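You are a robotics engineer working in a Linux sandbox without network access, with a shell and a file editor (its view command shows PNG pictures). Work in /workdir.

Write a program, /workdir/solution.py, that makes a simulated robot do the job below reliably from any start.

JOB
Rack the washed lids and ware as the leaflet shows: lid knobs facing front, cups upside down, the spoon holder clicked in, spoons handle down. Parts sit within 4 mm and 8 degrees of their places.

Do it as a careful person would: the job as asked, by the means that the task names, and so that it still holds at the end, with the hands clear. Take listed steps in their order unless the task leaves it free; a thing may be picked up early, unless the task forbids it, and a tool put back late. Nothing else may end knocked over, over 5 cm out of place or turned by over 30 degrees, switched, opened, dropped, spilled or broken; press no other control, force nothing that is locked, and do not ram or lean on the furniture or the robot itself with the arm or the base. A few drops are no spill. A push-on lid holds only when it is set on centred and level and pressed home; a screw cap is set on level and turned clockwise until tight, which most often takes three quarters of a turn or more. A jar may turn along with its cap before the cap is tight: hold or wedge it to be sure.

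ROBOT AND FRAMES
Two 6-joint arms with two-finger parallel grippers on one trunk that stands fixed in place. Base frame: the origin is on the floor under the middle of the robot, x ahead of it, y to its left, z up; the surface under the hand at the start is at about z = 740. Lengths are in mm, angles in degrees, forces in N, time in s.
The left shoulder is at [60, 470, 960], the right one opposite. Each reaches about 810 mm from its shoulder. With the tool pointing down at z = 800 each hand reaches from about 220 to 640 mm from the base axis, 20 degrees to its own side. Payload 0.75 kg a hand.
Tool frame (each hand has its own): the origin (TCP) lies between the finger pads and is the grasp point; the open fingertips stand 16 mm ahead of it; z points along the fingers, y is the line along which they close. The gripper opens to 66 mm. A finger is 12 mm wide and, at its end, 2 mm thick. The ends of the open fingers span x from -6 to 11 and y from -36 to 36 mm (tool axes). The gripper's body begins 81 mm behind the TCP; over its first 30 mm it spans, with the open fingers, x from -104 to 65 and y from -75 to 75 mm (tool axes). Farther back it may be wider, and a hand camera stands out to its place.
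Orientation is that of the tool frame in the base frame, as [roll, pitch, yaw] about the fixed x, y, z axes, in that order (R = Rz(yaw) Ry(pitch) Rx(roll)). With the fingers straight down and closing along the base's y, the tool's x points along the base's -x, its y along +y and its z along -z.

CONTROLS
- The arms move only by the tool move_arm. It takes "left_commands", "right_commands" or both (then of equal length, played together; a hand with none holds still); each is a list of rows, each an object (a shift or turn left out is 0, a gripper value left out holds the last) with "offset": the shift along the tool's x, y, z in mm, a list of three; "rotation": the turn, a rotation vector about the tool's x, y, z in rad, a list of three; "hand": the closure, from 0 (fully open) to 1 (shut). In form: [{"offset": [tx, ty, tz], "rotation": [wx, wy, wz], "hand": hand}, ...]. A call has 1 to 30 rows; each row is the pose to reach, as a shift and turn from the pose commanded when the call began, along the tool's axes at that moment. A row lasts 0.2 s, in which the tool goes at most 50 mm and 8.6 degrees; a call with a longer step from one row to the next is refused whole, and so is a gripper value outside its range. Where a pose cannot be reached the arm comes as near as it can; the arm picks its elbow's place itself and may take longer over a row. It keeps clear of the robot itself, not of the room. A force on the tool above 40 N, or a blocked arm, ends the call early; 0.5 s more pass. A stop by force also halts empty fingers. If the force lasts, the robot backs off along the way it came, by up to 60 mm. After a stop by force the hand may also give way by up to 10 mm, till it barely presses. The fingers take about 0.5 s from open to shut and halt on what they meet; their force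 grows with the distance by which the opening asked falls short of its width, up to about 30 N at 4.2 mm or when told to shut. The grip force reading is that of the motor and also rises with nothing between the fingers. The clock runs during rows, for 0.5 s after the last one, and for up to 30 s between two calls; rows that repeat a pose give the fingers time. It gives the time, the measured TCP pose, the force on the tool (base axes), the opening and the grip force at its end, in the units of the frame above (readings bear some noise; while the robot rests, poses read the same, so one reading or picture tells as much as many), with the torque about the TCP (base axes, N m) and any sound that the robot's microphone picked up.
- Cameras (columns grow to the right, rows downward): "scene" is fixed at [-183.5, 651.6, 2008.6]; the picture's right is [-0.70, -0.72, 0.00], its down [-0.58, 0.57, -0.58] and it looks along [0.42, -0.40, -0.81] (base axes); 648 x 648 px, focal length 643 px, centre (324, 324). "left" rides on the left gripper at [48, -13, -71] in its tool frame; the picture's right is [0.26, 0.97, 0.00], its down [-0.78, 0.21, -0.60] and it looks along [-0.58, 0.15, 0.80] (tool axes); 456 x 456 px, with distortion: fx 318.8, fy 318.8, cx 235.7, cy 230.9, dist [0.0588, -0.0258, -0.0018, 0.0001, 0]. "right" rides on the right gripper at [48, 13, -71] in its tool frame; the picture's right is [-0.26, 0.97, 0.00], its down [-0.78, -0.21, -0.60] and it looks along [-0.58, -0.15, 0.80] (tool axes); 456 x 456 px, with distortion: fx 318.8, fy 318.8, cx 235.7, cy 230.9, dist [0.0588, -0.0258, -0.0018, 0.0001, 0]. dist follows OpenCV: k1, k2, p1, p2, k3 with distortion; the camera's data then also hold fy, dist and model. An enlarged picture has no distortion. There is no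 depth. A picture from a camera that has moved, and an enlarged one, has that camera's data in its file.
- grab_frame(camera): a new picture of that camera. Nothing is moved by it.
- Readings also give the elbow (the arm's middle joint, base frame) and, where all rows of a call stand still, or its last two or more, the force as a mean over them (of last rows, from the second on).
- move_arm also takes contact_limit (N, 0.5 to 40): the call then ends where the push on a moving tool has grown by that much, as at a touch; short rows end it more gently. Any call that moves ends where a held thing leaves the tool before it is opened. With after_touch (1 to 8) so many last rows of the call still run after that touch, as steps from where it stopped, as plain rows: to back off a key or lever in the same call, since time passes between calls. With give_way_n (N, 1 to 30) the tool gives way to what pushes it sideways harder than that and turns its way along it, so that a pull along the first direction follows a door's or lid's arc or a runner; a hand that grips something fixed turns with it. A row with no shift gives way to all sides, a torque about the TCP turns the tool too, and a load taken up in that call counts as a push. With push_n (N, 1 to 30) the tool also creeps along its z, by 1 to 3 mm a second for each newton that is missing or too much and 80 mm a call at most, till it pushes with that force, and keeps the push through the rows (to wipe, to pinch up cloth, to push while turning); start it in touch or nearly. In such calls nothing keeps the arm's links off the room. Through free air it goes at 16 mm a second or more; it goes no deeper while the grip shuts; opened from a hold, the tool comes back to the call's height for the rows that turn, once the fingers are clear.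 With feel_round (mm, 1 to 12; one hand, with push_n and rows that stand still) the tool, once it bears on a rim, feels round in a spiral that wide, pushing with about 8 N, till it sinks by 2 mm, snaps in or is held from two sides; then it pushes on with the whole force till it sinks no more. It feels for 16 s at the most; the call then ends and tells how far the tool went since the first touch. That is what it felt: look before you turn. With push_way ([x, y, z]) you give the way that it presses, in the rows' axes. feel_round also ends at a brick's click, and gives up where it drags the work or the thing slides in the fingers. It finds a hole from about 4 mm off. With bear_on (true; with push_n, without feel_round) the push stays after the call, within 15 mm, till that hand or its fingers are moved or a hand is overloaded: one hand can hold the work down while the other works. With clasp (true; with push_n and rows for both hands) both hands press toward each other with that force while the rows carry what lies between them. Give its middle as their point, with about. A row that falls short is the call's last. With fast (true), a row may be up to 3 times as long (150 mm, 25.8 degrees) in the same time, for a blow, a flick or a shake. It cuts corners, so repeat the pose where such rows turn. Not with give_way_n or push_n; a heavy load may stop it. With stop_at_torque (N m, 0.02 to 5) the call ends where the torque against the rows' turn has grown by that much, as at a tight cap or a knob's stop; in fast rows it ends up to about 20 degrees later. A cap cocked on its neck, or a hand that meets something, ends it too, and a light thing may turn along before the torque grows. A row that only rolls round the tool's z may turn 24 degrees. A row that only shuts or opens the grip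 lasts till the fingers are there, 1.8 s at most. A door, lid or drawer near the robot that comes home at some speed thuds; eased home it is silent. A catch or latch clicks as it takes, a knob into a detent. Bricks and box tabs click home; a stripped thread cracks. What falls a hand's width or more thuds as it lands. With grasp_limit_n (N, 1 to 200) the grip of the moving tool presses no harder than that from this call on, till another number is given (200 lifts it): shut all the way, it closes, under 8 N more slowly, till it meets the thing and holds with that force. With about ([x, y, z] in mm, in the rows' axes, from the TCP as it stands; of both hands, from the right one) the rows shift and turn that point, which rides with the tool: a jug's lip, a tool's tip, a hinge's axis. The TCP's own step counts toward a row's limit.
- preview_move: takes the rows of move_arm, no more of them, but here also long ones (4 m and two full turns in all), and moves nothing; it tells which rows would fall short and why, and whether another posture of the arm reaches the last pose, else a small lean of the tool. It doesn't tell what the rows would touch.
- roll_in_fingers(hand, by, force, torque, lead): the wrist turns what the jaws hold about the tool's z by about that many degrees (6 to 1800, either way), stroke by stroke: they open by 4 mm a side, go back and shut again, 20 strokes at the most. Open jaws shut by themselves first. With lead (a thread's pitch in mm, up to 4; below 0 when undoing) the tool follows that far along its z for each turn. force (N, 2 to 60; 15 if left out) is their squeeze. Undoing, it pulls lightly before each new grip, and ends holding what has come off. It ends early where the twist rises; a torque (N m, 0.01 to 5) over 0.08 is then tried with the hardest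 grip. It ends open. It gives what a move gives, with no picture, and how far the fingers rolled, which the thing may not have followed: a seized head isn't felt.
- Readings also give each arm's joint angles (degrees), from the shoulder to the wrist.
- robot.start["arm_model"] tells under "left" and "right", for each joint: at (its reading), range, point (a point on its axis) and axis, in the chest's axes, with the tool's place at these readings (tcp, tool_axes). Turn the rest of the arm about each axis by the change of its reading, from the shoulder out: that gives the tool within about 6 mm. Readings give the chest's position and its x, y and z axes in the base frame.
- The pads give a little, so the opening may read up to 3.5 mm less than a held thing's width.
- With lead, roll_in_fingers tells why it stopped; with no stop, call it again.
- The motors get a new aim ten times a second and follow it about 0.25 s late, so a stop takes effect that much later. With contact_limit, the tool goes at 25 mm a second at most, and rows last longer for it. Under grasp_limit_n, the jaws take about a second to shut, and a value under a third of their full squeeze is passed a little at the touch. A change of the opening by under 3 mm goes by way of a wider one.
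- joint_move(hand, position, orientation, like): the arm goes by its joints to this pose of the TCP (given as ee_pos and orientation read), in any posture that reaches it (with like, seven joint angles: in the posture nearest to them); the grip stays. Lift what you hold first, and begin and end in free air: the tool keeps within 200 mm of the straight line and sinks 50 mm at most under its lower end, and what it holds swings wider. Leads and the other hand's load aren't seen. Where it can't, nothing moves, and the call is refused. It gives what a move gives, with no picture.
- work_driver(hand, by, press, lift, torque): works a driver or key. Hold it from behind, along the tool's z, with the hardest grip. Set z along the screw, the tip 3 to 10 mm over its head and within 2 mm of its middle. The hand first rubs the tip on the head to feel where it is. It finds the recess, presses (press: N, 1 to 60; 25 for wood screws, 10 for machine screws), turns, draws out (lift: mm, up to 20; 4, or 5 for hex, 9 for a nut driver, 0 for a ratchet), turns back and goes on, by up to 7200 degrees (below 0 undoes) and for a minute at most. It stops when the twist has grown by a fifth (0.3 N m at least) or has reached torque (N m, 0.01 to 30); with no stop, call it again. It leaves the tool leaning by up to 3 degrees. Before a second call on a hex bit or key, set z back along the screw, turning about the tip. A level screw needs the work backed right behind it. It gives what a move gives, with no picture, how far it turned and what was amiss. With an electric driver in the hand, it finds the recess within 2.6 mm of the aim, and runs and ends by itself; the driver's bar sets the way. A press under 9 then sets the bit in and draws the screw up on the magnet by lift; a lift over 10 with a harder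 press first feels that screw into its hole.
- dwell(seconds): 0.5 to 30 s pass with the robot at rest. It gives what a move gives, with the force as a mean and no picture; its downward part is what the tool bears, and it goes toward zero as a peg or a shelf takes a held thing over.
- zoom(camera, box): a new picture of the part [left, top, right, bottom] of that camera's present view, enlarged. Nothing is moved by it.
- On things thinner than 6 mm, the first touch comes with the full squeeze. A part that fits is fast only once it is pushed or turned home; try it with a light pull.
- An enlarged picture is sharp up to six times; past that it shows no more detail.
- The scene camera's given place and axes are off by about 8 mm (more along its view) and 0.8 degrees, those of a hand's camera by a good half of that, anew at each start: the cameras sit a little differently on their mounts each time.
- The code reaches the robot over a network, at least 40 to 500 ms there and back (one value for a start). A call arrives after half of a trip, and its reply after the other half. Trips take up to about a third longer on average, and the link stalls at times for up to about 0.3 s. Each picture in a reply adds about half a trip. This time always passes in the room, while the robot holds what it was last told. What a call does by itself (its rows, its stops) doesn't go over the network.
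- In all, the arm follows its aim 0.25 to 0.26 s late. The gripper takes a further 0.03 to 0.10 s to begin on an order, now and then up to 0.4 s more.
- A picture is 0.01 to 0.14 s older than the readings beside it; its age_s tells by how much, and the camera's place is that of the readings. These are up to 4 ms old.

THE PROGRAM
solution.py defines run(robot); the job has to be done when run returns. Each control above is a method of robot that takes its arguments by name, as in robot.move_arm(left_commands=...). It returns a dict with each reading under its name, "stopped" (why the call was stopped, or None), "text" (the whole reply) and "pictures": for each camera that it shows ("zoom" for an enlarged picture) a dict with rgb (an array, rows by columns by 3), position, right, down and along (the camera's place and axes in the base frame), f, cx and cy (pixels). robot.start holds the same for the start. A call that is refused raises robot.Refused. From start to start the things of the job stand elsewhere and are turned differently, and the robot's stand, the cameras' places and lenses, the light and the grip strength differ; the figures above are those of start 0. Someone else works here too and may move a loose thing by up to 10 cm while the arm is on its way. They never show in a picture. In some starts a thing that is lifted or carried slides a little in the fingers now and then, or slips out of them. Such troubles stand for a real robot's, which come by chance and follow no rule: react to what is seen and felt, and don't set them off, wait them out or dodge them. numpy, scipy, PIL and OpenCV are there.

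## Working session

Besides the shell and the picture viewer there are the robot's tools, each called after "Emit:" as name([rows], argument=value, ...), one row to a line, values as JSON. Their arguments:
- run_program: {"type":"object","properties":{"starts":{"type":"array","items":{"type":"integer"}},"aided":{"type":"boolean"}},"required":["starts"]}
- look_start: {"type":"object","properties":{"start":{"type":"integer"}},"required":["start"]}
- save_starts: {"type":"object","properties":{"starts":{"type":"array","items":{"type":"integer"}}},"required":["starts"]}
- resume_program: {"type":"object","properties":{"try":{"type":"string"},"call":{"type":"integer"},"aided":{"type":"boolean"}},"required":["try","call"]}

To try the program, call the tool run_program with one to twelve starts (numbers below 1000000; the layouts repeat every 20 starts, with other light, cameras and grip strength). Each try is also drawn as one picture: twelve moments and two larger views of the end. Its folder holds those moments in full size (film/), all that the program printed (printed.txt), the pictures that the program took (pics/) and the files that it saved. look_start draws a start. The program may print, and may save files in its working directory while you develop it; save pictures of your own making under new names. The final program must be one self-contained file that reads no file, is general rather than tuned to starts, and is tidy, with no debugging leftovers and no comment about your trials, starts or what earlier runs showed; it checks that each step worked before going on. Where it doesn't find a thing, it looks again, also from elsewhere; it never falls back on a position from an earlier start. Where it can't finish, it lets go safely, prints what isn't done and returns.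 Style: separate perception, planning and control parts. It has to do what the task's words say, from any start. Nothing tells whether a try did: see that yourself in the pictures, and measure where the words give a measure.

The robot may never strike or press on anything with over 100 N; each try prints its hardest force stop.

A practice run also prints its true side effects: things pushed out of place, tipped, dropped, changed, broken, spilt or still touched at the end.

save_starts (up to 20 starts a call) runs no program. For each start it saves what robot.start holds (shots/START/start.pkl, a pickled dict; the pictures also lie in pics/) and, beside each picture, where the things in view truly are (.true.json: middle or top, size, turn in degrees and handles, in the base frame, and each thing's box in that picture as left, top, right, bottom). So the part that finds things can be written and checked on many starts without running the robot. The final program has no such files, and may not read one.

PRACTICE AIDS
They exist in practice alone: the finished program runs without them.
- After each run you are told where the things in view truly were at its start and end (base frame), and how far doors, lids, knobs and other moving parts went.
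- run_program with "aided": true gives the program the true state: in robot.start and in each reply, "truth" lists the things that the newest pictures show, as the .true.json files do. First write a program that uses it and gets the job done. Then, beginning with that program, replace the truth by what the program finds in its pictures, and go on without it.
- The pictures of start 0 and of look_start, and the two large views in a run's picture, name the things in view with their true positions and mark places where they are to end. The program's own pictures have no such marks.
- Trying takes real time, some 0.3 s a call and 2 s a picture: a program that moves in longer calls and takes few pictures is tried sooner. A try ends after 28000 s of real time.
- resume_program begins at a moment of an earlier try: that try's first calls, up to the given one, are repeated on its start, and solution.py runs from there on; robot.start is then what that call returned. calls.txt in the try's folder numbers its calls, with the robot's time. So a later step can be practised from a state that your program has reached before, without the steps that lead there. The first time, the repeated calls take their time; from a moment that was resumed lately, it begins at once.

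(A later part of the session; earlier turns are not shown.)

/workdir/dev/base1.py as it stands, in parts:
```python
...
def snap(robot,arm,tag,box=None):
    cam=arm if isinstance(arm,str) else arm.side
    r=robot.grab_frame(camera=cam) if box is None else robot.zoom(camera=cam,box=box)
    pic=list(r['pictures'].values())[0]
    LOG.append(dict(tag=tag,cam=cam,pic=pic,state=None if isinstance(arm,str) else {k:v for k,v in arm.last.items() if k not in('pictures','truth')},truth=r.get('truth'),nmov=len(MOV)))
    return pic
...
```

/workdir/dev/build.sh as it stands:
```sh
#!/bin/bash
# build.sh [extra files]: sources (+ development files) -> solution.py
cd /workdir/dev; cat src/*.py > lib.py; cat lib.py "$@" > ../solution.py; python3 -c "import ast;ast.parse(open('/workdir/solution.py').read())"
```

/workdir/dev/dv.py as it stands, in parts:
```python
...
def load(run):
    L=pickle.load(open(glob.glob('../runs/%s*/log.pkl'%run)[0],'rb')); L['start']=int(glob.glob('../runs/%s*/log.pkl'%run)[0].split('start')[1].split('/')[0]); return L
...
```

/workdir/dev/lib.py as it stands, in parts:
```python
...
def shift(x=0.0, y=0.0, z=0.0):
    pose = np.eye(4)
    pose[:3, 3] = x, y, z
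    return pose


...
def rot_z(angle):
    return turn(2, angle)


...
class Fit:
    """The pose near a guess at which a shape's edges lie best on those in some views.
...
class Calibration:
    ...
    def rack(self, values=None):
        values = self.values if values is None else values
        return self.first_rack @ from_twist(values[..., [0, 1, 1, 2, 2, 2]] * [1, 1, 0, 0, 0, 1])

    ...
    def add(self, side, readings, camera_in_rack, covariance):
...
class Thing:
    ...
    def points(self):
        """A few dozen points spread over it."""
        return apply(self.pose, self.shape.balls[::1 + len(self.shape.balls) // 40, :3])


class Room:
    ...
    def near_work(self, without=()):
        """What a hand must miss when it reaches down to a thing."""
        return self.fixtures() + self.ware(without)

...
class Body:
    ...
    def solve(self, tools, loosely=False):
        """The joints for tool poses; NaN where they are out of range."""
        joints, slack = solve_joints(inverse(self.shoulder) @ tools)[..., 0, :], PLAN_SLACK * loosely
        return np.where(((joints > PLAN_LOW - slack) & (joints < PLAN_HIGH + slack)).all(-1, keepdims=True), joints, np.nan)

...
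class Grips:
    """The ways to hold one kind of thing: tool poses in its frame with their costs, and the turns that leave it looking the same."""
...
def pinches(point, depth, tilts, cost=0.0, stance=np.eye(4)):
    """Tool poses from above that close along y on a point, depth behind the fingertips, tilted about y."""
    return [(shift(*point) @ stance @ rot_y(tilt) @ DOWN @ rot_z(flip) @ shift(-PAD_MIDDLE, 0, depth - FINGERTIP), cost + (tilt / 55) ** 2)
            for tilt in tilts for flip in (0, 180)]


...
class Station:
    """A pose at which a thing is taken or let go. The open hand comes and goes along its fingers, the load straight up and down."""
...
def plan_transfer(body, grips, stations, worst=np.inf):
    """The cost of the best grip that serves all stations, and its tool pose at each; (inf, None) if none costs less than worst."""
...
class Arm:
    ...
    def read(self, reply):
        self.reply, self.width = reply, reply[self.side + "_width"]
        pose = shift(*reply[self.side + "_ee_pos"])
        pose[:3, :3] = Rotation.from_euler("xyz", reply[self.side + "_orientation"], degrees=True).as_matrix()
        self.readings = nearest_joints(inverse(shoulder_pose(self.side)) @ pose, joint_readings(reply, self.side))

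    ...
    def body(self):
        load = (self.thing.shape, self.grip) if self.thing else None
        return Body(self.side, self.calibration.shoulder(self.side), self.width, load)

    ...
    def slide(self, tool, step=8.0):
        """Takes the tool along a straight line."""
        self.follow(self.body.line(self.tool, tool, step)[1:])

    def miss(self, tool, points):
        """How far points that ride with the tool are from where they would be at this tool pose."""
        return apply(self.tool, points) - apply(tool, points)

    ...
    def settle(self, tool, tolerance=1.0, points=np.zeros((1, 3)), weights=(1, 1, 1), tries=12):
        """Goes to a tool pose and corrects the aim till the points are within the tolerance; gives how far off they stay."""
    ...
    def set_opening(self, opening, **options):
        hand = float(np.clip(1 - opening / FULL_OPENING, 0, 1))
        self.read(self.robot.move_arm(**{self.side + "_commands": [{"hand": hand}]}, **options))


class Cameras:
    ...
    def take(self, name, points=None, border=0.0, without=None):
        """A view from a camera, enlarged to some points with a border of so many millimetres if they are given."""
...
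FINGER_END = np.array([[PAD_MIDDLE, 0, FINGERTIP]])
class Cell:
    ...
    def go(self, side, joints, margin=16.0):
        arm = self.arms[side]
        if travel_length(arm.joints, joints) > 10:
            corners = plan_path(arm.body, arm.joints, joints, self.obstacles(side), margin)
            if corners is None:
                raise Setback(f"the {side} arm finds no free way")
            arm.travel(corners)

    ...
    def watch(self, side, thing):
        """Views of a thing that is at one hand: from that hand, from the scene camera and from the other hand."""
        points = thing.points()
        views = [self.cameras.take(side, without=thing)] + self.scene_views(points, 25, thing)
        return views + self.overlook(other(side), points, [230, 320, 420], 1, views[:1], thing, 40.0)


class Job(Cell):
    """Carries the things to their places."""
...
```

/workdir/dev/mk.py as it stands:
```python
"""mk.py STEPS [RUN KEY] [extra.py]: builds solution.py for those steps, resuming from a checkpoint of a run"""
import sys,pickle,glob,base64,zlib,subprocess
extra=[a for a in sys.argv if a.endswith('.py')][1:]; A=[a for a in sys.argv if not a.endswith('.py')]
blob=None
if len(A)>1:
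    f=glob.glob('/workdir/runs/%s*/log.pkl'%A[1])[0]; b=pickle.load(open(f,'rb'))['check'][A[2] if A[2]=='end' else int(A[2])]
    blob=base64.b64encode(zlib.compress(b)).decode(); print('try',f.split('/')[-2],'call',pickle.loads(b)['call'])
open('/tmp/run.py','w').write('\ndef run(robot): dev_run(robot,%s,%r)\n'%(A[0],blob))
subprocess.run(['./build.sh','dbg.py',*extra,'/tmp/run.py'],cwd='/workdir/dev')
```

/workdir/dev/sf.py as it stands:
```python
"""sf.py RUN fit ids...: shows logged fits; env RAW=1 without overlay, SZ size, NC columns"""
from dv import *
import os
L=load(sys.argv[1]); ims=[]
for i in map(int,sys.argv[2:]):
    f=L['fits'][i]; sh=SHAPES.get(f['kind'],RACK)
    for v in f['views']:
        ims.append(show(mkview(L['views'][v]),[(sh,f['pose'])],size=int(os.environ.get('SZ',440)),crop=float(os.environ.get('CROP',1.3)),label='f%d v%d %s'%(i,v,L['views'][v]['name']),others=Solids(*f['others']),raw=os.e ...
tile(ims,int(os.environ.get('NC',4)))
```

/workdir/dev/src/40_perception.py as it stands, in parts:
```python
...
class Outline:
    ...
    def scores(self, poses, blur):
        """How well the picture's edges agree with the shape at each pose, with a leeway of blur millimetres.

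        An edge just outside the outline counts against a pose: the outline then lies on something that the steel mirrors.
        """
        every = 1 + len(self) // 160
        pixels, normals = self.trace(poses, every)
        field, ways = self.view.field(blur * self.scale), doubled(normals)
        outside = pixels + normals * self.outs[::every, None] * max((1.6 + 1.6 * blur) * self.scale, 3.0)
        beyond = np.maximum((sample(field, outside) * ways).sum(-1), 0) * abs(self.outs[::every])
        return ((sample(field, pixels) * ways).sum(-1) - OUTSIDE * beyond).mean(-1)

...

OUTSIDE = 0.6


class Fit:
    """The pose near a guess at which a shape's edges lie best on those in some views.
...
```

View /tmp/a.png

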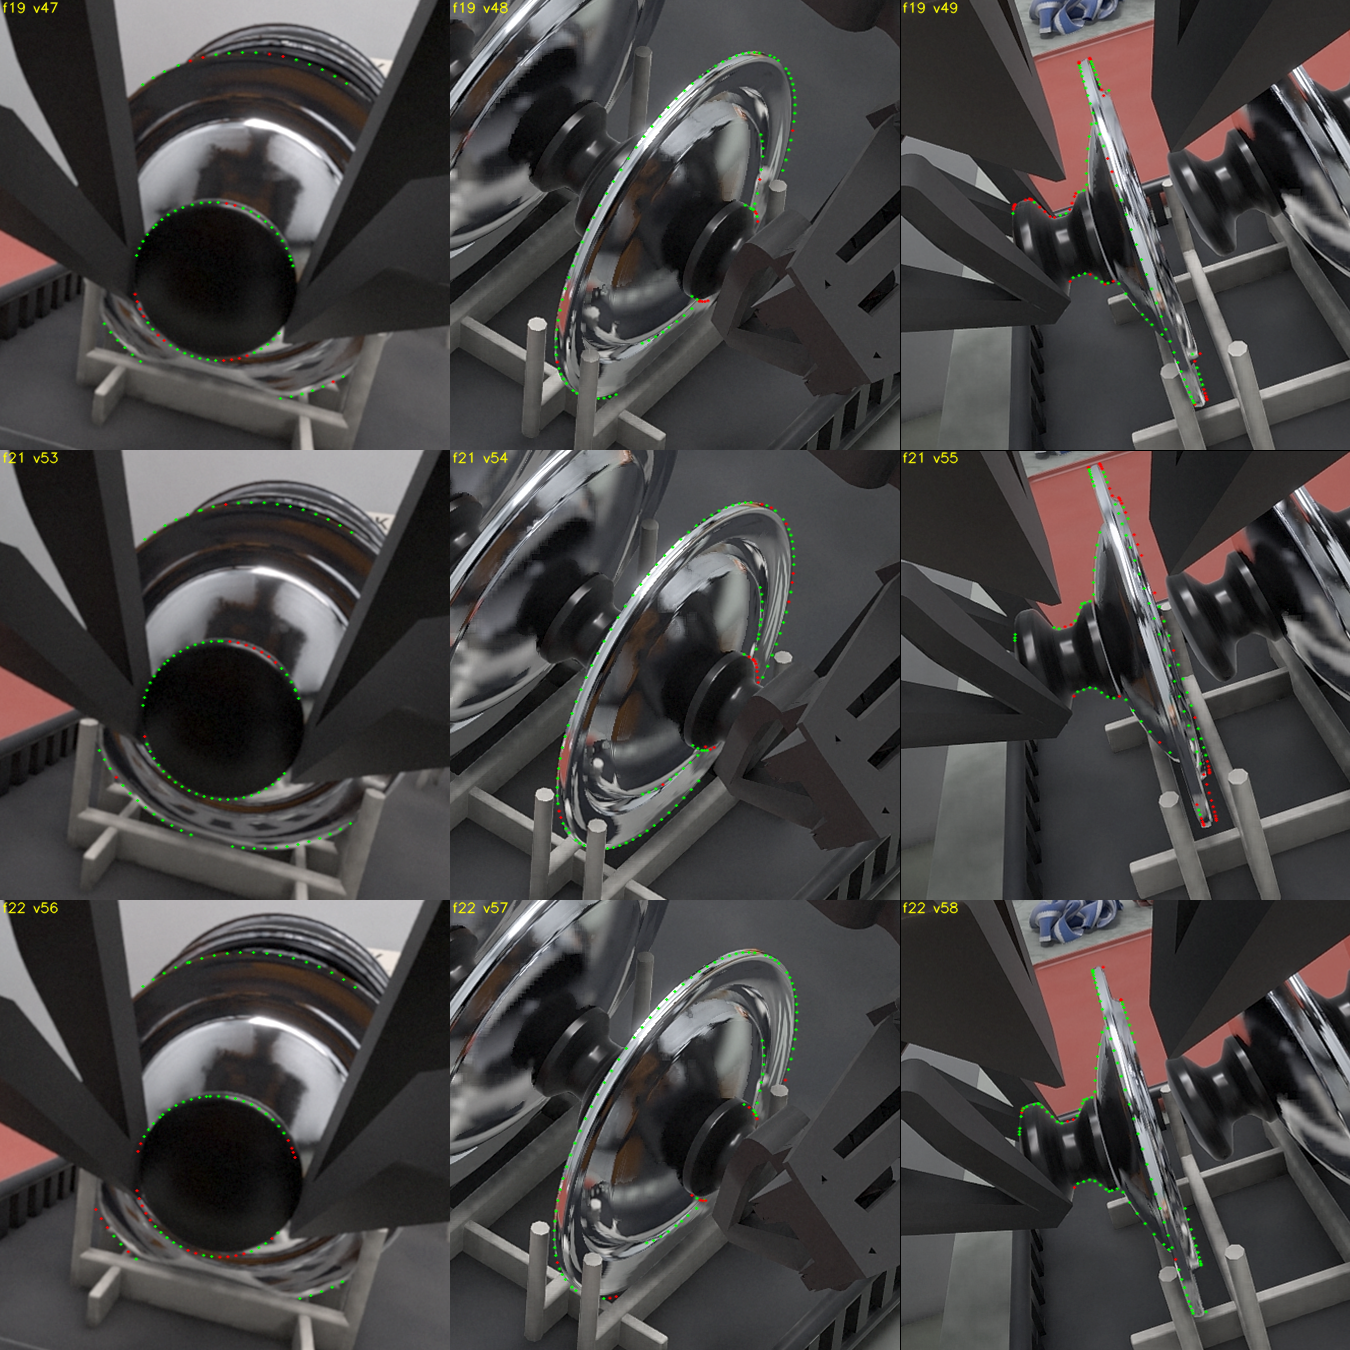

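View /workdir/start0/pics/000_scene.png

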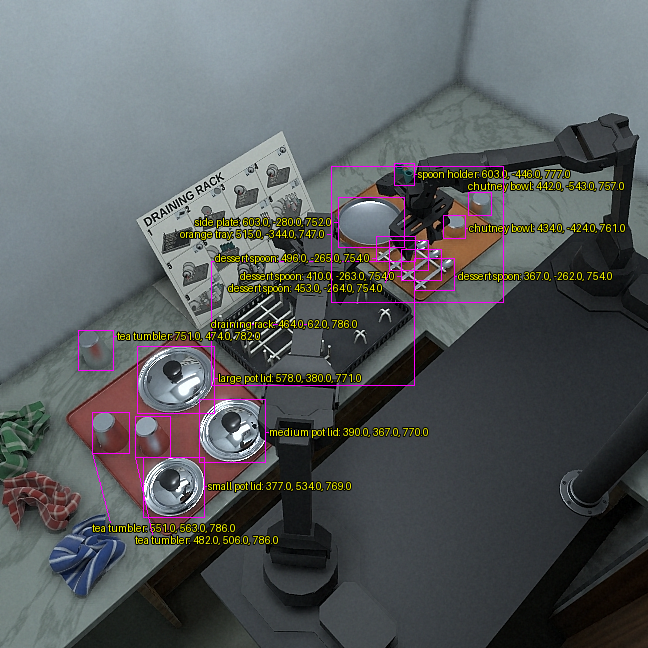

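```bash
cd /workdir/dev; ALL=1 NC=4 python3 b1.py 020 7 8; cat d2.py
```

```text
7 holder dev [0.3 0.6 0.5 0.3 0.6] sup [0.93 0.93 0.93 0.92 0.93] moved 0.9
8 holder dev [0.1 0.6 0.2 0.4 0.7] sup [0.92 0.9  0.92 0.93 0.9 ] moved 0.7
020 >1mm 0.00 >2mm 0.00  0.48s/fit
from dv import *
for run in sys.argv[1:]:
    L=load(run); T,_=truth(L['start'],L['rack']); print(run); t=time.time(); others=(RACK.solids+BEHIND_RACK).moved(L['rack'])
    for side in SIDES:
        views=[mkview(L['views'][i]) for i in L['S'][side]]
        x0,x1,y0,y1=SIDE_AREAS[side]
        ch=Chart(views,L['rack']@shift(x0-60,y0-40),(x1-x0+100,y1-y0+80)); s=''
        for kind,n in WARE[side].items():
            P=find_things(kind,n,ch,others); s+=' '+kind[:2]
            for p in P:
                others=others+SHAPES[kind].solids.moved(p)
                d=min(((p[:3,3]-q[:3,3]) for k,q in T if k==kind),key=norm); s+=' %s'%(np.round(d,1) if norm(d)<10 else 'X')
            if len(P)<n: s+=' MISSING'
        print(s)
    print('%.0fs'%(time.time()-t))
```

View /tmp/a.png

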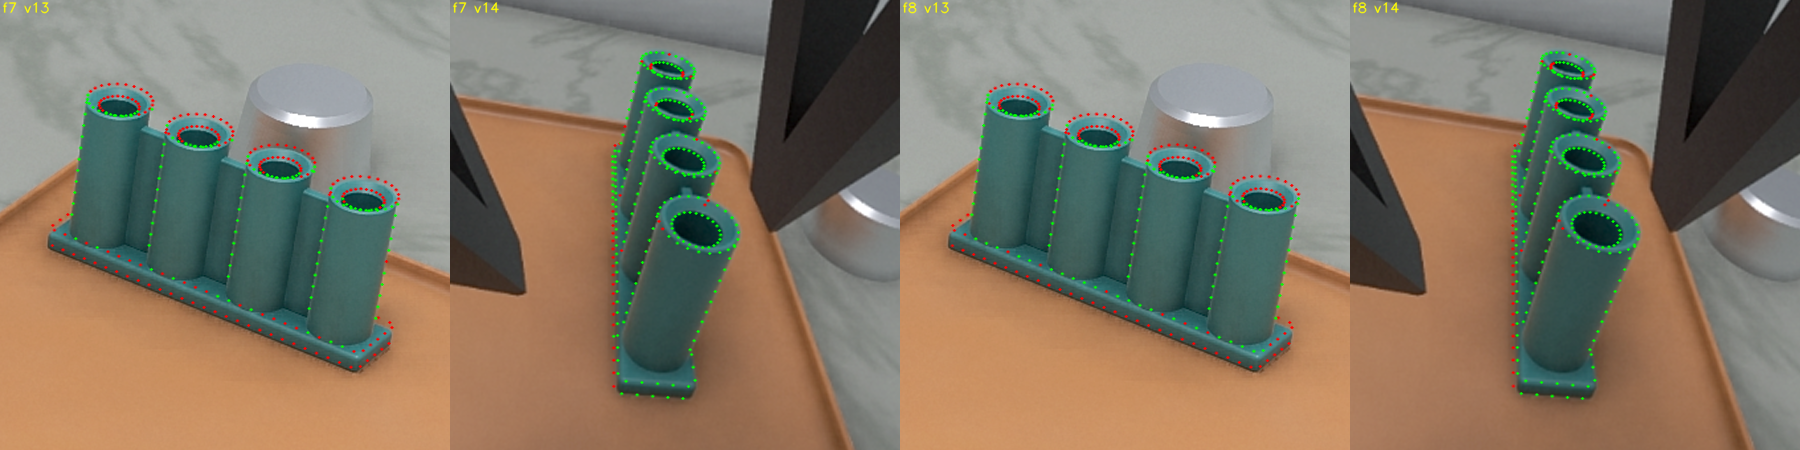

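```bash
cd /workdir/dev; python3 - <<'E'
import re
s=open('src/40_perception.py').read()
s=s.replace("\n\nOUTSIDE = 0.6\n","")
s=s.replace("- OUTSIDE * beyond","- 0.6 * beyond")
open('src/40_perception.py','w').write(s)
E
./build.sh; python3 d2.py 010_start15 010_start2 010_start31 010_start38 010_start65 010_start9 2>&1 | tail -30; python3 mk.py "[4]" 020 4
```

```text
010_start15
 la [-2.7 -1.7 -1.1] me [-2.8 -2.4 -1.2] sm [-3.5 -2.1 -0.9] tu [-3.5 -0.7 -0.8] [-4.1 -0.2  0.5] [-3.1 -1.2 -0.5]
 pl [ 1.4 -1.2 -0.5] ho [ 3.1 -2.4 -0.5] bo [ 2.4 -3.1 -0.5] [ 1.9 -3.  -0.8] sp [ 1.1 -3.3  2.6] [ 1.  -2.9  2.4] [ 0.9 -2.7  2.4] [ 0.5 -2.5  2.4]
23s
010_start2
 la [ 0.7 -0.5 -1.4] me [ 0.1 -0.6 -0.9] sm [ 0.6  0.2 -0.8] tu [ 1.   0.1 -0.8] [ 1.4 -0.2 -1.5] [ 0.5  0.1 -1.4]
 pl [-1. -1.  0.] ho [-0.4 -1.6 -0.1] bo [-1.2 -1.4 -0.1] [-1.1 -1.3  1.2] sp [-1.2 -1.4  2. ] [-1.1 -1.1  1.8] [-1.1 -1.1  2.2] [-1.1 -0.9  1.8]
22s
010_start31
 la [-0.6 -1.5 -0.5] me [ 0.3 -1.3 -0.1] sm [-0.3 -0.7 -0.1] tu [ 0.5 -0.3 -0.4] [-0.2 -0.5 -0.4] [ 0.4 -0.1 -1.6]
 pl [-0.1 -1.4 -0.2] ho [ 0.5 -1.7 -1. ] bo [ 0.6 -1.1 -3.4] [ 0.2 -1.4 -0.4] sp [ 0.2 -1.1  1.4] [ 0.1 -1.1  1.7] [ 0.1 -1.3  1.9] [ 0.  -1.4  1.7]
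21s
010_start38
 la [-0.9 -0.2 -1.3] me [-1.7 -1.3 -0.7] sm [-2.7 -0.1  0.2] tu [-2.5  0.8 -0.7] [-2.6  1.4 -1.1] [-1.   0.7 -1.5]
 pl [ 1.6 -0.8 -0.4] ho [ 2.8 -1.1 -0.8] bo [ 2.4 -1.7 -0.6] [ 3.1 -3.1 -0.7] sp [ 1.2 -1.3  1.8] [ 1.  -1.1  1.9] [ 1.1 -2.3  2. ] [ 1.1 -2.1  2. ]
22s
010_start65
 la [ 0.8 -1.4 -1.3] me [ 0.5 -1.8 -1. ] sm [ 0.3 -0.5 -1.1] tu [ 0.4 -1.2  0.7] [ 0.7 -0.5 -1.7] [-1.4 -1.8  0.9]
 pl [-0.1 -2.1 -0.2] ho [-0.1 -2.  -0.7] bo [-0.5 -1.9 -0.9] [-0.6 -0.9  0.9] sp [-0.3 -1.7  2.1] [-0.3 -1.7  2. ] [-0.3 -1.8  2.1] [-0.2 -1.5  1.9]
21s
010_start9
 la [-0.4 -2.  -0.1] me [-0.4 -1.8  0.2] sm [-0.3 -1.4 -0. ] tu [-0.3 -1.7 -0.6] [-0.1 -0.7  0.2] [-0.3 -1.6 -0.1]
 pl [-0.6 -2.7  0. ] ho [-0.9 -2.8 -0.6] bo [-0.3 -1.7 -0.4] [-1.2 -1.8 -0.5] sp [-0.6 -2.   1.8] [-0.7 -1.7  2.2] [-0.9 -2.7  2.8] [-0.9 -2.2  2.1]
21s
try 020_start3 call 249
```

Emit:
resume_program(try="020_start3", call=249)

```text
start 3: the program ran to its end; ended at 588 s after 47 calls; force stops 0; side effects: none; picture: runs/023_start3/film.png
truly, at the start (base frame, mm): draining rack middle [520.0, -50.0, 786.0], turned -90.0 degrees; side plate middle [636.0, -369.0, 752.0], turned -90.0 degrees; large pot lid middle [638.0, 267.0, 771.0], turned -90.0 degrees; medium pot lid middle [450.0, 257.0, 770.0], turned -90.0 degrees; small pot lid middle [440.0, 425.0, 769.0], turned -90.0 degrees; tea tumbler middle [685.0, 405.0, 786.0], turned -90.0 degrees; tea tumbler middle [573.0, 531.0, 782.0], turned 102.0 degrees; tea tumbler middle [545.0, 395.0, 786.0], turned -90.0 degrees; chutney bowl middle [423.0, -568.0, 761.0], turned -176.0 degrees; chutney bowl middle [672.0, -652.0, 757.0], turned -111.0 degrees; dessert spoon middle [400.0, -356.0, 754.0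], turned -90.0 degrees; dessert spoon middle [443.0, -356.0, 754.0], turned -90.0 degrees; dessert spoon middle [486.0, -356.0, 754.0], turned -90.0 degrees; dessert spoon middle [529.0, -356.0, 754.0], turned -90.0 degrees; spoon holder middle [640.0, -535.0, 777.0], turned 0.0 degrees; red tray middle [550.0, 335.0, 745.0], turned -90.0 degrees
truly, at the end (base frame, mm): draining rack middle [520.0, -50.0, 786.0], turned -90.0 degrees; side plate middle [637.0, 38.0, 846.0], turned 89.0 degrees; large pot lid middle [530.0, 43.0, 836.0], turned 86.0 degrees; medium pot lid middle [476.0, 38.0, 827.0], turned -90.0 degrees; small pot lid middle [411.0, 38.0, 812.0], turned -90.0 degrees; tea tumbler middle [685.0, 405.0, 786.0], turned -90.0 degrees; tea tumbler middle [573.0, 531.0, 782.0], turned 102.0 degrees; tea tumbler middle [545.0, 395.0, 786.0], turned -90.0 degrees; chutney bowl middle [423.0, -568.0, 761.0], turned -176.0 degrees; chutney bowl middle [672.0, -652.0, 757.0], turned -111.0 degrees; dessert spoon middle [400.0, -356.0, 754.0], turned -90.0 degrees; dessert spoon middle [443.0, -356.0, 754.0], turned -90.0 degrees; dessert spoon middle [486.0, -356.0, 754.0], turned -90.0 degrees; dessert spoon middle [529.0, -356.0, 754.0], turned -90.0 degrees; spoon holder middle [636.0, -149.0, 790.0], turned 90.0 degrees; leaflet middle [795.0, -50.0, 873.0], turned -90.0 degrees
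STEP 4 holder call 249
  fit#0 holder [0, 1] sup 0.93 [92 93] seen 2.0 tw [ 0.5  0.3  0.   0.1  0.2 -0.1]
  fit#1 holder [0, 1, 2] sup 0.91 [93 93 81] seen 2.7 tw [-0.7 -0.2  0.4 -0.   0.   0. ]
  settle [-2.4  1.2  5.2] -> [ 0.   0.  -0.8] 3 calls
  shut: width 22.3 force 31.1 az -24 el 60 [ -2.  35.  95. -27.  24.  44.]
  fit#2 holder [3, 4] sup 0.92 [86 95] seen 1.1 tw [-1.6 -0.  -0.8  0.5  0.   0.3]
  fit#3 holder [5, 6] sup 0.83 [81 83] seen 1.3 tw [-0.  -0.1 -0.1 -0.1 -0.4  0. ]
  settle [ 0.7 -1.4  0.6] -> [ 0.4 -0.5  0.3] 1 calls
  down 18:(-0.0 -2.2 -1.6|4) 12:(0.2 0.1 0.6|2) 5:(-0.3 1.1 1.6|6)
  fit#4 holder [7, 8] sup 0.87 [86 87] seen 1.2 tw [ 0.3 -0.  -0.3  0.2  0.1  0.2]
  settle [-0.  -0.1  3.3] -> [ 0.1 -0.4 -0.8] 8 calls
  down 0:(-0.2 -0.8 2.0|1) -3:(0.4 -1.3 4.4|13) -6:(1.4 -1.3 7.0|16) -9:(1.2 -1.7 9.9|20)
  fit#5 holder [9, 10, 11] sup 0.93 [95 87 94] seen 2.3 tw [-0.1  0.1  2.7 -0.9 -2.1  0. ]
  RESULT seat off [-0.1 -0.1  2.7] axis off [-0.9 -2.1 -0. ] x axis [-0.  57.3  2.1]
END call 296
cpu 5
```

```bash
cd /workdir/dev; RAW=1 NC=3 SZ=560 python3 sf.py 023 4 5; python3 - <<'E'
import pickle,glob
L=pickle.load(open(glob.glob('../runs/023*/log.pkl')[0],'rb'))
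for m in L['moves'][-14:-4]:
    print(m[0],m[1],m[3].get('right_ft_force'),m[3].get('right_moment'),m[3].get('right_ee_pos'),[l for l in m[3]['text'].split('\n') if not l.startswith(('left','right','time','chest'))])
E
```

```text
283 move_arm [5.9, 1.1, 10.1] [0.12, 0.25, 0.32] [633.9, -200.3, 806.3] []
284 move_arm [-18.3, -7.5, 5.9] [0.39, -0.33, -0.1] [633.8, -200.3, 805.4] []
285 move_arm [-8.9, -4.0, -6.6] [0.21, -0.39, -0.33] [633.7, -200.5, 805.2] []
286 move_arm [19.4, 6.4, 0.8] [0.01, 0.4, 0.19] [633.1, -200.8, 805.0] []
287 move_arm [-13.9, -6.3, 13.4] [-0.07, 0.19, 0.14] [633.5, -201.3, 804.1] []
288 move_arm [-25.6, -10.9, 16.0] [0.31, -0.03, -0.05] [634.7, -201.3, 803.7] []
289 move_arm [1.2, -2.3, 20.1] [-0.08, 0.56, 0.21] [634.3, -201.6, 803.7] []
290 move_arm [2.1, 0.6, 3.1] [-0.01, 0.39, 0.08] [627.5, -197.0, 784.7] []
291 move_arm [21.1, 7.4, -4.3] [0.01, -0.34, -0.05] [620.2, -223.0, 838.3] []
292 grab_frame None None None ['taken']
```

View /tmp/a.png

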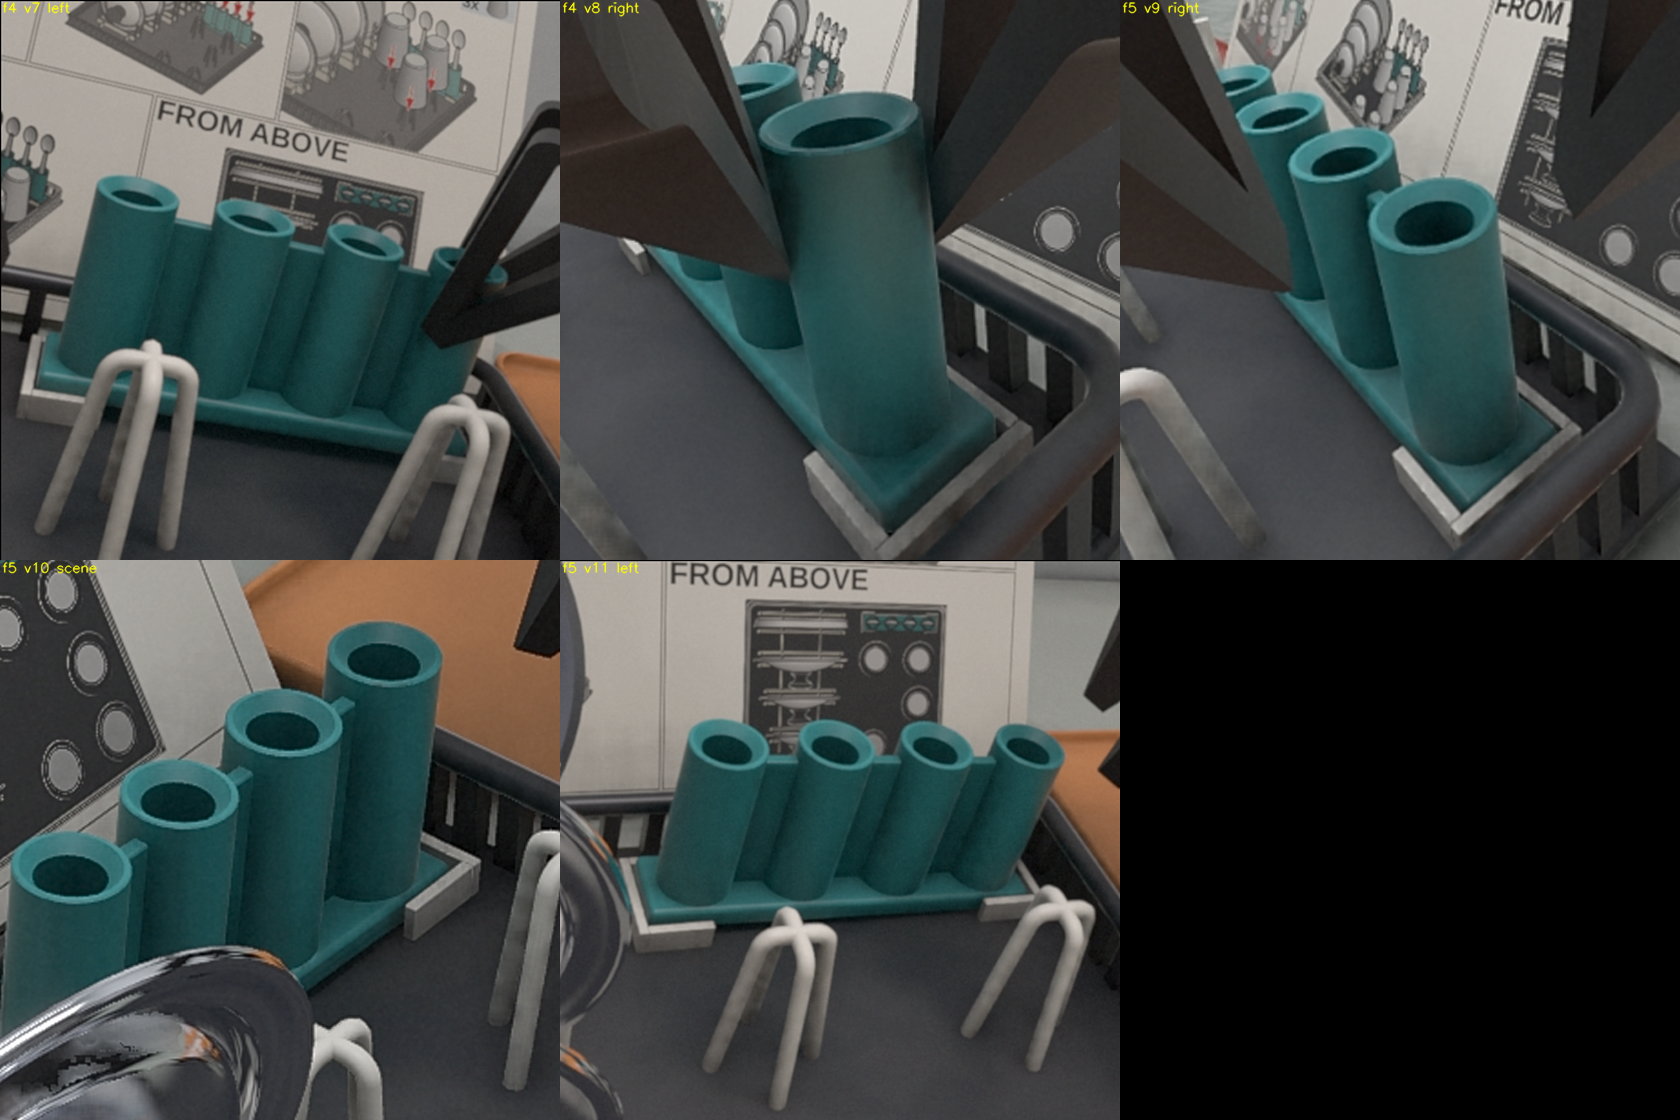

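```bash
cd /workdir/dev
cat > p9.py <<'E'
def fill(self,place):
    side='right'; arm=self.arms[side]; th=[t for t in self.room.things if t.kind=='holder'][0]
    arm.set_opening(0.0)
    g=Grips(pinches([0,0,62],0,range(-30,46,15))+[p for az in (60,90,120) for p in pinches([0,0,62],0,range(-30,46,15),0.5,rot_z(az))],rot_z([0,180]),1.0,1.0)
    c,tools=plan_transfer(arm.body,g,[Station(self.room.rack@place.pose,10,self.room.near_work([th]))])
    tool=tools[0]; print(c,tool[:3,:3])
    self.go(side,arm.body.solve(shift(z=30)@tool))
    arm.settle(shift(z=9)@tool,1.0,FINGER_END)
    for h in range(4,-30,-3):
        arm.slide(shift(z=h)@tool); print(h,arm.miss(tool,FINGER_END)[0],arm.reply[side+'_ft_force'])
        if 'click' in arm.reply['text']: break
    self.cameras.take('left',th.points(),25)
    arm.slide(shift(z=30)@tool)
    arm.set_opening(50)
    th.pose=Fit(th.shape,self.room.rack@place.pose,[2.5,2.5,2.5,4,4,4],self.watch(side,th),self.room.near_work([th])).pose
Job.fill=fill
E
python3 mk.py "[4]" 023 end p9.py
```

```text
try 023_start3 call 296
```

Emit:
resume_program(try="023_start3", call=296)

```text
start 3: the program ran to its end; ended at 611 s after 20 calls; force stops 0; side effects: rack holder is still touched; picture: runs/024_start3/film.png
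truly, at the start (base frame, mm): draining rack middle [520.0, -50.0, 786.0], turned -90.0 degrees; side plate middle [636.0, -369.0, 752.0], turned -90.0 degrees; large pot lid middle [638.0, 267.0, 771.0], turned -90.0 degrees; medium pot lid middle [450.0, 257.0, 770.0], turned -90.0 degrees; small pot lid middle [440.0, 425.0, 769.0], turned -90.0 degrees; tea tumbler middle [685.0, 405.0, 786.0], turned -90.0 degrees; tea tumbler middle [573.0, 531.0, 782.0], turned 102.0 degrees; tea tumbler middle [545.0, 395.0, 786.0], turned -90.0 degrees; chutney bowl middle [423.0, -568.0, 761.0], turned -176.0 degrees; chutney bowl middle [672.0, -652.0, 757.0], turned -111.0 degrees; dessert spoon middle [400.0, -356.0, 754.0], turned -90.0 degrees; dessert spoon middle [443.0, -356.0, 754.0], turned -90.0 degrees; dessert spoon middle [486.0, -356.0, 754.0], turned -90.0 degrees; dessert spoon middle [529.0, -356.0, 754.0], turned -90.0 degrees; spoon holder middle [640.0, -535.0, 777.0], turned 0.0 degrees; red tray middle [550.0, 335.0, 745.0], turned -90.0 degrees
truly, at the end (base frame, mm): draining rack middle [520.0, -50.0, 786.0], turned -90.0 degrees; side plate middle [637.0, 38.0, 846.0], turned 89.0 degrees; large pot lid middle [530.0, 43.0, 836.0], turned 86.0 degrees; medium pot lid middle [476.0, 38.0, 827.0], turned -90.0 degrees; small pot lid middle [411.0, 38.0, 812.0], turned -90.0 degrees; tea tumbler middle [685.0, 405.0, 786.0], turned -90.0 degrees; tea tumbler middle [573.0, 531.0, 782.0], turned 102.0 degrees; tea tumbler middle [545.0, 395.0, 786.0], turned -90.0 degrees; chutney bowl middle [423.0, -568.0, 761.0], turned -176.0 degrees; dessert spoon middle [400.0, -356.0, 754.0], turned -90.0 degrees; dessert spoon middle [443.0, -356.0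, 754.0], turned -90.0 degrees; dessert spoon middle [486.0, -356.0, 754.0], turned -90.0 degrees; dessert spoon middle [529.0, -356.0, 754.0], turned -90.0 degrees; spoon holder middle [642.0, -148.0, 789.0], turned 90.0 degrees; leaflet middle [795.0, -50.0, 873.0], turned -90.0 degrees; orange tray middle [550.0, -435.0, 747.0], turned -90.0 degrees
STEP 4 holder call 296
  shut: width 0.0 force 24.1 az 69 el 61 [ 17.  52.  53.  26.  59. -60.]
0.7975206611570247 [[-0.9 -0.   0.5]
 [-0.   1.   0. ]
 [-0.5  0.  -0.9]]
  settle [-1.8  1.5 17.7] -> [0.  0.1 0.1] 4 calls
4 [-0.3 -0.9  4.6] [1.3, 0.9, 3.4]
1 [ 0.5 -1.8  2.3] [-11.4, -8.5, 2.8]
-2 [ 1.  -1.6  2.5] [-9.8, -6.8, 5.6]
-5 [ 3.1 -1.6  2.4] [-2.1, -1.5, 6.4]
-8 [ 5.3 -1.7  2.4] [7.6, 4.4, 7.6]
-11 [ 6.1 -1.4  2.8] [-14.3, -10.5, 8.4]
  !! call 309 move_arm None heard: snap
-14 [ 4.5 -0.   0.3] [10.5, 8.5, 12.9]
-17 [5.6 0.1 0.4] [-15.0, -11.7, 12.3]
-20 [ 6.8 -0.   0.8] [-4.6, -3.8, 13.7]
-23 [ 9.4 -0.1  0.9] [-6.7, -5.7, 15.4]
-26 [11.  -0.3  1.4] [-13.2, -10.1, 17.5]
-29 [12.5 -0.3  1.6] [-5.6, -5.2, 19.3]
l=CALLS[0],side=self.side,j0=j0,goal=path[-1],j1=self.joints.copy(),aim=self.aim+self.calibration.offsets(self.side),push=self.push.copy(),trim=self.trim.copy(),n=len(path),held=self.thing.kind if self.thing else None))
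                           ~~~^^^^^^^^^^^
  File "solution.py", line 1367, in follow
    self.play(np.array(aims))
    ~~~~~~~~~^^^^^^^^^^^^^^^^
  File "solution.py", line 1350, in play
    self.read(self.robot.move_arm(**{self.side + "_commands": rows}))
              ~~~~~~~~~~~~~~~~~~~^^^^^^^^^^^^^^^^^^^^^^^^^^^^^^^^^^^
  File "solution.py", line 1778, in call
    r=getattr(self.robot,name)(**k); CALLS[0]+=1; t=r['text']
           ~~~~~~~~~~~~^^
Refused: row 1 steps farther than a row can; nothing moved

cpu 1
```

```bash
cd /workdir/dev
python3 - <<'E'
import pickle,glob
L=pickle.load(open(glob.glob('../runs/024*/log.pkl')[0],'rb'))
for m in L['moves']:
    if m[0]==309: print(m[3])
L=pickle.load(open(glob.glob('../runs/018*/log.pkl')[0],'rb'))
for m in L.get('moves',[]):
    if m[3].get('stopped') or m[3].get('heard'): print(m[0],{k:v for k,v in m[3].items() if not k.startswith(('left','right','chest','text'))})
E
cat p8.py; cat ../runs/022_start3/printed.txt | grep -v settle | cut -c1-150 | head -70
```

```text
{'stopped': None, 'text': "time: 603.7\nleft_ee_pos: [196.3, 527.0, 1161.1]\nleft_orientation: [-178.4, 26.1, -154.7]\nleft_ft_force: [1.6, -0.1, 1.7]\nleft_moment: [0.05, -0.13, 0.03]\nleft_width: 61.9\nleft_gripper_force: 0.0\nleft_joint angles: [-24.2, -52.2, 0.0, 112.3, 1.2, 93.8, 1.0]\nleft_elbow: [-123.0, 388.1, 1191.0]\nright_ee_pos: [639.7, -150.7, 828.0]\nright_orientation: [-173.6, 30.3, -174.4]\nright_ft_force: [10.5, 8.5, 12.9]\nright_moment: [0.02, 0.27, -0.11]\nright_width: 0.0\nright_gripper_force: 23.9\nright_joint angles: [34.7, 59.3, 0.0, 42.6, -24.1, 56.4, 40.4]\nright_elbow: [297.2, -306.2, 1061.9]\nright joints allow a turn about the tool's z of: [130.0, -210.0]\nchest position: [-0.4, -0.1, 960.0]\nchest axes: [[1.0, 0.0, 0.0003], [0.0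, 1.0, 0.0], [-0.0003, 0.0, 1.0]]\nheard: snap", 'time': 603.7, 'left_ee_pos': [196.3, 527.0, 1161.1], 'left_orientation': [-178.4, 26.1, -154.7], 'left_ft_force': [1.6, -0.1, 1.7], 'left_moment': [0.05, -0.13, 0.03], 'left_width': 61.9, 'left_gripper_force': 0.0, 'left_joint angles': [-24.2, -52.2, 0.0, 112.3, 1.2, 93.8, 1.0], 'left_elbow': [-123.0, 388.1, 1191.0], 'right_ee_pos': [639.7, -150.7, 828.0], 'right_orientation': [-173.6, 30.3, -174.4], 'right_ft_force': [10.5, 8.5, 12.9], 'right_moment': [0.02, 0.27, -0.11], 'right_width': 0.0, 'right_gripper_force': 23.9, 'right_joint angles': [34.7, 59.3, 0.0, 42.6, -24.1, 56.4, 40.4], 'right_elbow': [297.2, -306.2, 1061.9], "right joints allow a turn about the tool's z of": [130.0, -210.0], 'chest position': [-0.4, -0.1, 960.0], 'chest axes': [[1.0, 0.0, 0.0003], [0.0, 1.0, 0.0], [-0.0003, 0.0, 1.0]], 'heard': 'snap'}
96 {'stopped': 'stopped in row 11 (right hand): the held thing left the tool; the commanded pose is now the measured one', 'time': 297.1, 'stopped in row 11 (right hand)': 'the held thing left the tool; the commanded pose is now the measured one'}
TRIALS=[(3.3,0,0.3,'slow'),(3.5,0,0.0,'fast'),(3.5,-1,0.3,'slow'),(4.2,-1.5,-0.5,'fast'),(3.5,0,-0.5,'slow'),(0,0,0.3,'fast')]
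def put(self,side,station):
    arm,thing=self.arms[side],self.arms[side].thing; G=GRIPS[thing.kind]
    place=[p for p in PLACES if p.kind==thing.kind][0]; R=SLOTS_R=LID_SIZES[thing.kind][0]; H=26.5+math.sqrt(R*R-33**2)
    nominal=self.room.rack@shift(z=H-place.pose[2,3])@place.pose
    _,tools=plan_transfer(arm.body,G.only(arm.grip),[Station(nominal,station.rise,station.obstacles)])
    goal=tools[0]@arm.grip
    self.go(side,arm.body.solve(shift(z=station.rise)@tools[0])); thing.pose=arm.tool@arm.grip
    self.check_grip(side,self.watch(side,thing)); tool=goal@inverse(arm.grip)
    points=apply(inverse(tool),lowest_points(apply(goal,thing.shape.balls[:,:3])))
    arm.settle(shift(z=station.rise)@tool,1.0,points,(1,1,.3))
    arm.let_down(tool,np.linspace(station.rise,5,6)[1:],points)
    QUIET[0]=True
    def views(): return [self.cameras.take(side,without=thing),self.cameras.take('scene',thing.points(),25,thing),self.cameras.take(other(side),thing.points(),25,thing)]
    def say(tag,P):
        Q=inverse(self.room.rack)@P; n=Q[:3,2]; t=-math.asin(n[2]); c=Q[:3,3]+3.5*n
        x=[s for s in SLOTS if abs(s[0]-c[0])<25][0][0]
        print('   %s: centre fwd %.1f side %.1f up %.1f lean %.1f yaw %.1f base fwd %.1f post fwd %.1f'%(tag,x-c[0],c[1]-SLOT_Y,c[2]-H,t/DEG,n[1]/DEG,x-c[0]-t*(H-26.5),x-c[0]-t*15.3))
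    for b,lean,h,mode in TRIALS:
        print('TRIAL',b,lean,h,mode)
        self.check_grip(side,views())
        K=self.room.rack@shift(place.pose[0,3]-3.5,SLOT_Y,26.5); M=K@shift(-b)@rot_y(-lean)@inverse(K)
        tool=M@goal@inverse(arm.grip)
        pts=apply(inverse(tool),M[:3,3]+goal[None,:3,3]@M[:3,:3].T)
        arm.settle(shift(z=3)@tool,1.0,pts,(1,1,.3),4); arm.settle(shift(z=h)@tool,.7,pts,(1,1,1),4)
        self.check_grip(side,views()); say('held',thing.pose)
        if mode=='slow': arm.read(arm.robot.move_arm(**{side+'_commands':[{'hand':1-w/66} for w in np.r_[np.linspace(36,42,13),46,50]]}))
        held=arm.tool; thing.held=False; arm.thing=None; arm.set_opening(G.opening)
        def look(tag):
            f=Fit(thing.shape,thing.pose,[2.5,2.5,3,6,6,1],views(),self.room.near_work([thing]),pivot=thing.pose); thing.pose=f.pose; say(tag+' %.2f'%f.support,f.pose)
        arm.slide(held@shift(z=-BACK_OFF)); look('open')
        _,tools=plan_transfer(arm.body,G,[Station(thing.pose,3,station.obstacles.only(slice(0,1))),Station(nominal,8,station.obstacles)])
        self.go(side,arm.body.solve(tools[0]@shift(z=-BACK_OFF))); self.reach(side,tools[0],1.0); arm.set_opening(0)
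        arm.thing=thing; thing.held=True; arm.grip=inverse(tools[0])@thing.pose
        k=np.argmin([norm(to_twist(inverse(thing.pose)@goal@s)[3:]) for s in rot_z(np.arange(360))]); goal=goal@rot_z(k)
        arm.settle(shift(z=5)@goal@inverse(arm.grip),1.5,tries=2)
    raise Setback('done')
Job.put=put
Arm.settle=Arm.settle.__closure__[[type(c.cell_contents).__name__=='function' and c.cell_contents.__name__=='settle' for c in Arm.settle.__closure__].index(True)].cell_contents
STEP 3 small lid call 208
  fit#0 small lid [0, 1] sup 0.75 [78 71] seen 2.0 tw [-0.1 -0.1  0.2  0.4  0.3 -0. ]
  fit#1 small lid [0, 1] sup 0.79 [84 72] seen 2.0 tw [-0.1 -0.   0.   0.1  0.2 -0. ]
  fit#2 small lid [0, 1, 2] sup 0.78 [69 71 94] seen 2.9 tw [-0.4  0.4 -0.1  0.  -0.2 -0. ]
  fit#3 small lid [0, 1, 2] sup 0.77 [68 71 94] seen 2.9 tw [-0.1  0.1 -0.1  0.1  0.1 -0. ]
  shut: width 39.8 force 30.8 az -173 el 66 [ -3.  39.  89.  -5.  76. -10.]
  fit#4 small lid [3, 4] sup 0.87 [92 82] seen 1.4 tw [-0.9 -0.2 -1.  -0.3 -0.6 -0.3]
  fit#5 small lid [5, 6, 7] sup 0.74 [88 77 56] seen 2.1 tw [-0.3  0.7 -0.6 -3.   0.2 -1.7]
  down 37:(0.7 -1.3 1.3|4) 29:(0.2 -0.4 2.3|4) 21:(0.4 -0.0 -0.6|5) 13:(-0.1 0.8 -0.3|4) 5:(0.3 -0.6 0.2|6)
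TRIAL 3.3 0 0.3 slow
   held: centre fwd 5.0 side 0.9 up 0.9 lean 2.4 yaw -0.0 base fwd 2.9 post fwd 4.4
   open 0.70: centre fwd 7.7 side -0.7 up -2.2 lean 14.8 yaw -0.0 base fwd -5.9 post fwd 3.7
  shut: width 40.1 force 31.6 az 1 el 33 [ -68.   44.   91.   77.   53. -124.]
TRIAL 3.5 0 0.0 fast
   held: centre fwd 4.0 side 0.7 up 0.2 lean 0.7 yaw -0.3 base fwd 3.4 post fwd 3.8
   open 0.77: centre fwd 7.5 side -0.9 up -2.3 lean 14.9 yaw 0.1 base fwd -6.1 post fwd 3.6
  shut: width 40.1 force 31.2 az 1 el 33 [ -68.   44.   90.   78.   54. -124.]
TRIAL 3.5 -1 0.3 slow
   held: centre fwd 3.5 side 1.3 up 0.8 lean -0.0 yaw -0.2 base fwd 3.5 post fwd 3.5
   open 0.77: centre fwd 7.6 side -0.7 up -2.4 lean 14.9 yaw -0.0 base fwd -6.0 post fwd 3.6
  shut: width 40.1 force 31.1 az 1 el 33 [ -68.   44.   91.   78.   53. -125.]
TRIAL 4.2 -1.5 -0.5 fast
   held: centre fwd 4.0 side 0.1 up -0.0 lean 0.1 yaw 0.3 base fwd 3.9 post fwd 4.0
   open 0.78: centre fwd 7.8 side -0.8 up -2.2 lean 15.0 yaw 0.2 base fwd -5.9 post fwd 3.8
  shut: width 39.8 force 31.3 az -0 el 33 [ -68.   44.   91.   79.   53. -126.]
TRIAL 3.5 0 -0.5 slow
   held: centre fwd 5.5 side 1.4 up 2.4 lean 1.9 yaw 0.1 base fwd 3.8 post fwd 5.0
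   open 0.76: centre fwd 7.8 side -0.8 up -2.3 lean 15.0 yaw 0.1 base fwd -5.9 post fwd 3.8
  shut: width 40.1 force 31.3 az 0 el 33 [ -68.   44.   91.   78.   53. -125.]
TRIAL 0 0 0.3 fast
   held: centre fwd 4.9 side 0.0 up 1.0 lean -0.5 yaw -0.7 base fwd 5.4 post fwd 5.1
   open 0.73: centre fwd 7.7 side -0.7 up -2.7 lean 15.0 yaw 0.1 base fwd -6.0 post fwd 3.7
  shut: width 40.1 force 30.7 az 1 el 33 [ -68.   44.   91.   78.   53. -125.]
Traceback (most recent call last):
  File "solution.py", line 1776, in dev_run
    CHECK[i]=snapshot(job); print('STEP',i,PLACES[i].kind,'call',CALLS[0]); job.fill(PLACES[i])
                                                                            ~~~~~~~~^^^^^^^^^^^
  File "solution.py", line 1716, in <lambda>
    old=getattr(cls,name); setattr(cls,name,lambda *a,**k:f(old,*a,**k))
                                                          ~^^^^^^^^^^^^
  File "solution.py", line 1786, in _
    old(self,place); t=[t for t in self.room.things if t.place is place]
    ~~~^^^^^^^^^^^^
  File "solution.py", line 1704, in fill
    self.bring(thing, place)
    ~~~~~~~~~~^^^^^^^^^^^^^^
  File "solution.py", line 1690, in bring
    self.put(leg.side, leg.end)
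    ~~~~~~~~^^^^^^^^^^^^^^^^^^^
  File "solution.py", line 1828, in put
    raise Setback('done')
<run_path>.Setback: done

cpu 17
```

```bash
cd /workdir/dev; python3 - <<'E'
import json
T=json.load(open('/workdir/shots/3/pics/000_scene.true.json'))
print(T.keys())
seen=set()
for t in T['things']:
    if t['name'] not in seen: seen.add(t['name']); print({k:v for k,v in t.items() if k not in('box',)})
E
```

```text
dict_keys(['time_s', 'things'])
{'name': 'draining rack', 'centre': [520.0, -50.0, 786.0], 'size': [380.0, 300.0, 93.0], 'yaw': -90.0, 'tilt': 0, 'foot_top_z': [740.0, 833.0]}
{'name': 'side plate', 'centre': [636.0, -369.0, 752.0], 'size': [176.0, 176.0, 16.0], 'yaw': -90.0, 'tilt': 0, 'foot_top_z': [744.0, 760.0]}
{'name': 'large pot lid', 'centre': [638.0, 267.0, 771.0], 'size': [172.0, 172.0, 54.0], 'yaw': -90.0, 'tilt': 0, 'foot_top_z': [744.0, 798.0], 'handles': [[638.0, 267.0, 790.0]]}
{'name': 'medium pot lid', 'centre': [450.0, 257.0, 770.0], 'size': [148.0, 148.0, 52.0], 'yaw': -90.0, 'tilt': 0, 'foot_top_z': [744.0, 796.0], 'handles': [[450.0, 257.0, 788.0]]}
{'name': 'small pot lid', 'centre': [440.0, 425.0, 769.0], 'size': [124.0, 124.0, 49.0], 'yaw': -90.0, 'tilt': 0, 'foot_top_z': [744.0, 793.0], 'handles': [[440.0, 425.0, 786.0]]}
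{'name': 'tea tumbler', 'centre': [685.0, 405.0, 786.0], 'size': [62.0, 62.0, 85.0], 'yaw': -90.0, 'tilt': 0, 'foot_top_z': [744.0, 829.0]}
{'name': 'chutney bowl', 'centre': [423.0, -568.0, 761.0], 'size': [58.0, 58.0, 34.0], 'yaw': -176.0, 'tilt': 0, 'foot_top_z': [744.0, 778.0]}
{'name': 'dessert spoon', 'centre': [400.0, -356.0, 754.0], 'size': [141.0, 27.0, 6.0], 'yaw': -90.0, 'tilt': 0, 'foot_top_z': [751.0, 757.0]}
{'name': 'spoon holder', 'centre': [640.0, -535.0, 777.0], 'size': [141.0, 27.0, 66.0], 'yaw': 0.0, 'tilt': 0, 'foot_top_z': [744.0, 810.0]}
{'name': 'red tray', 'centre': [550.0, 335.0, 745.0], 'size': [330.0, 370.0, 11.0], 'yaw': -90.0, 'tilt': 0, 'foot_top_z': [740.0, 751.0]}
```

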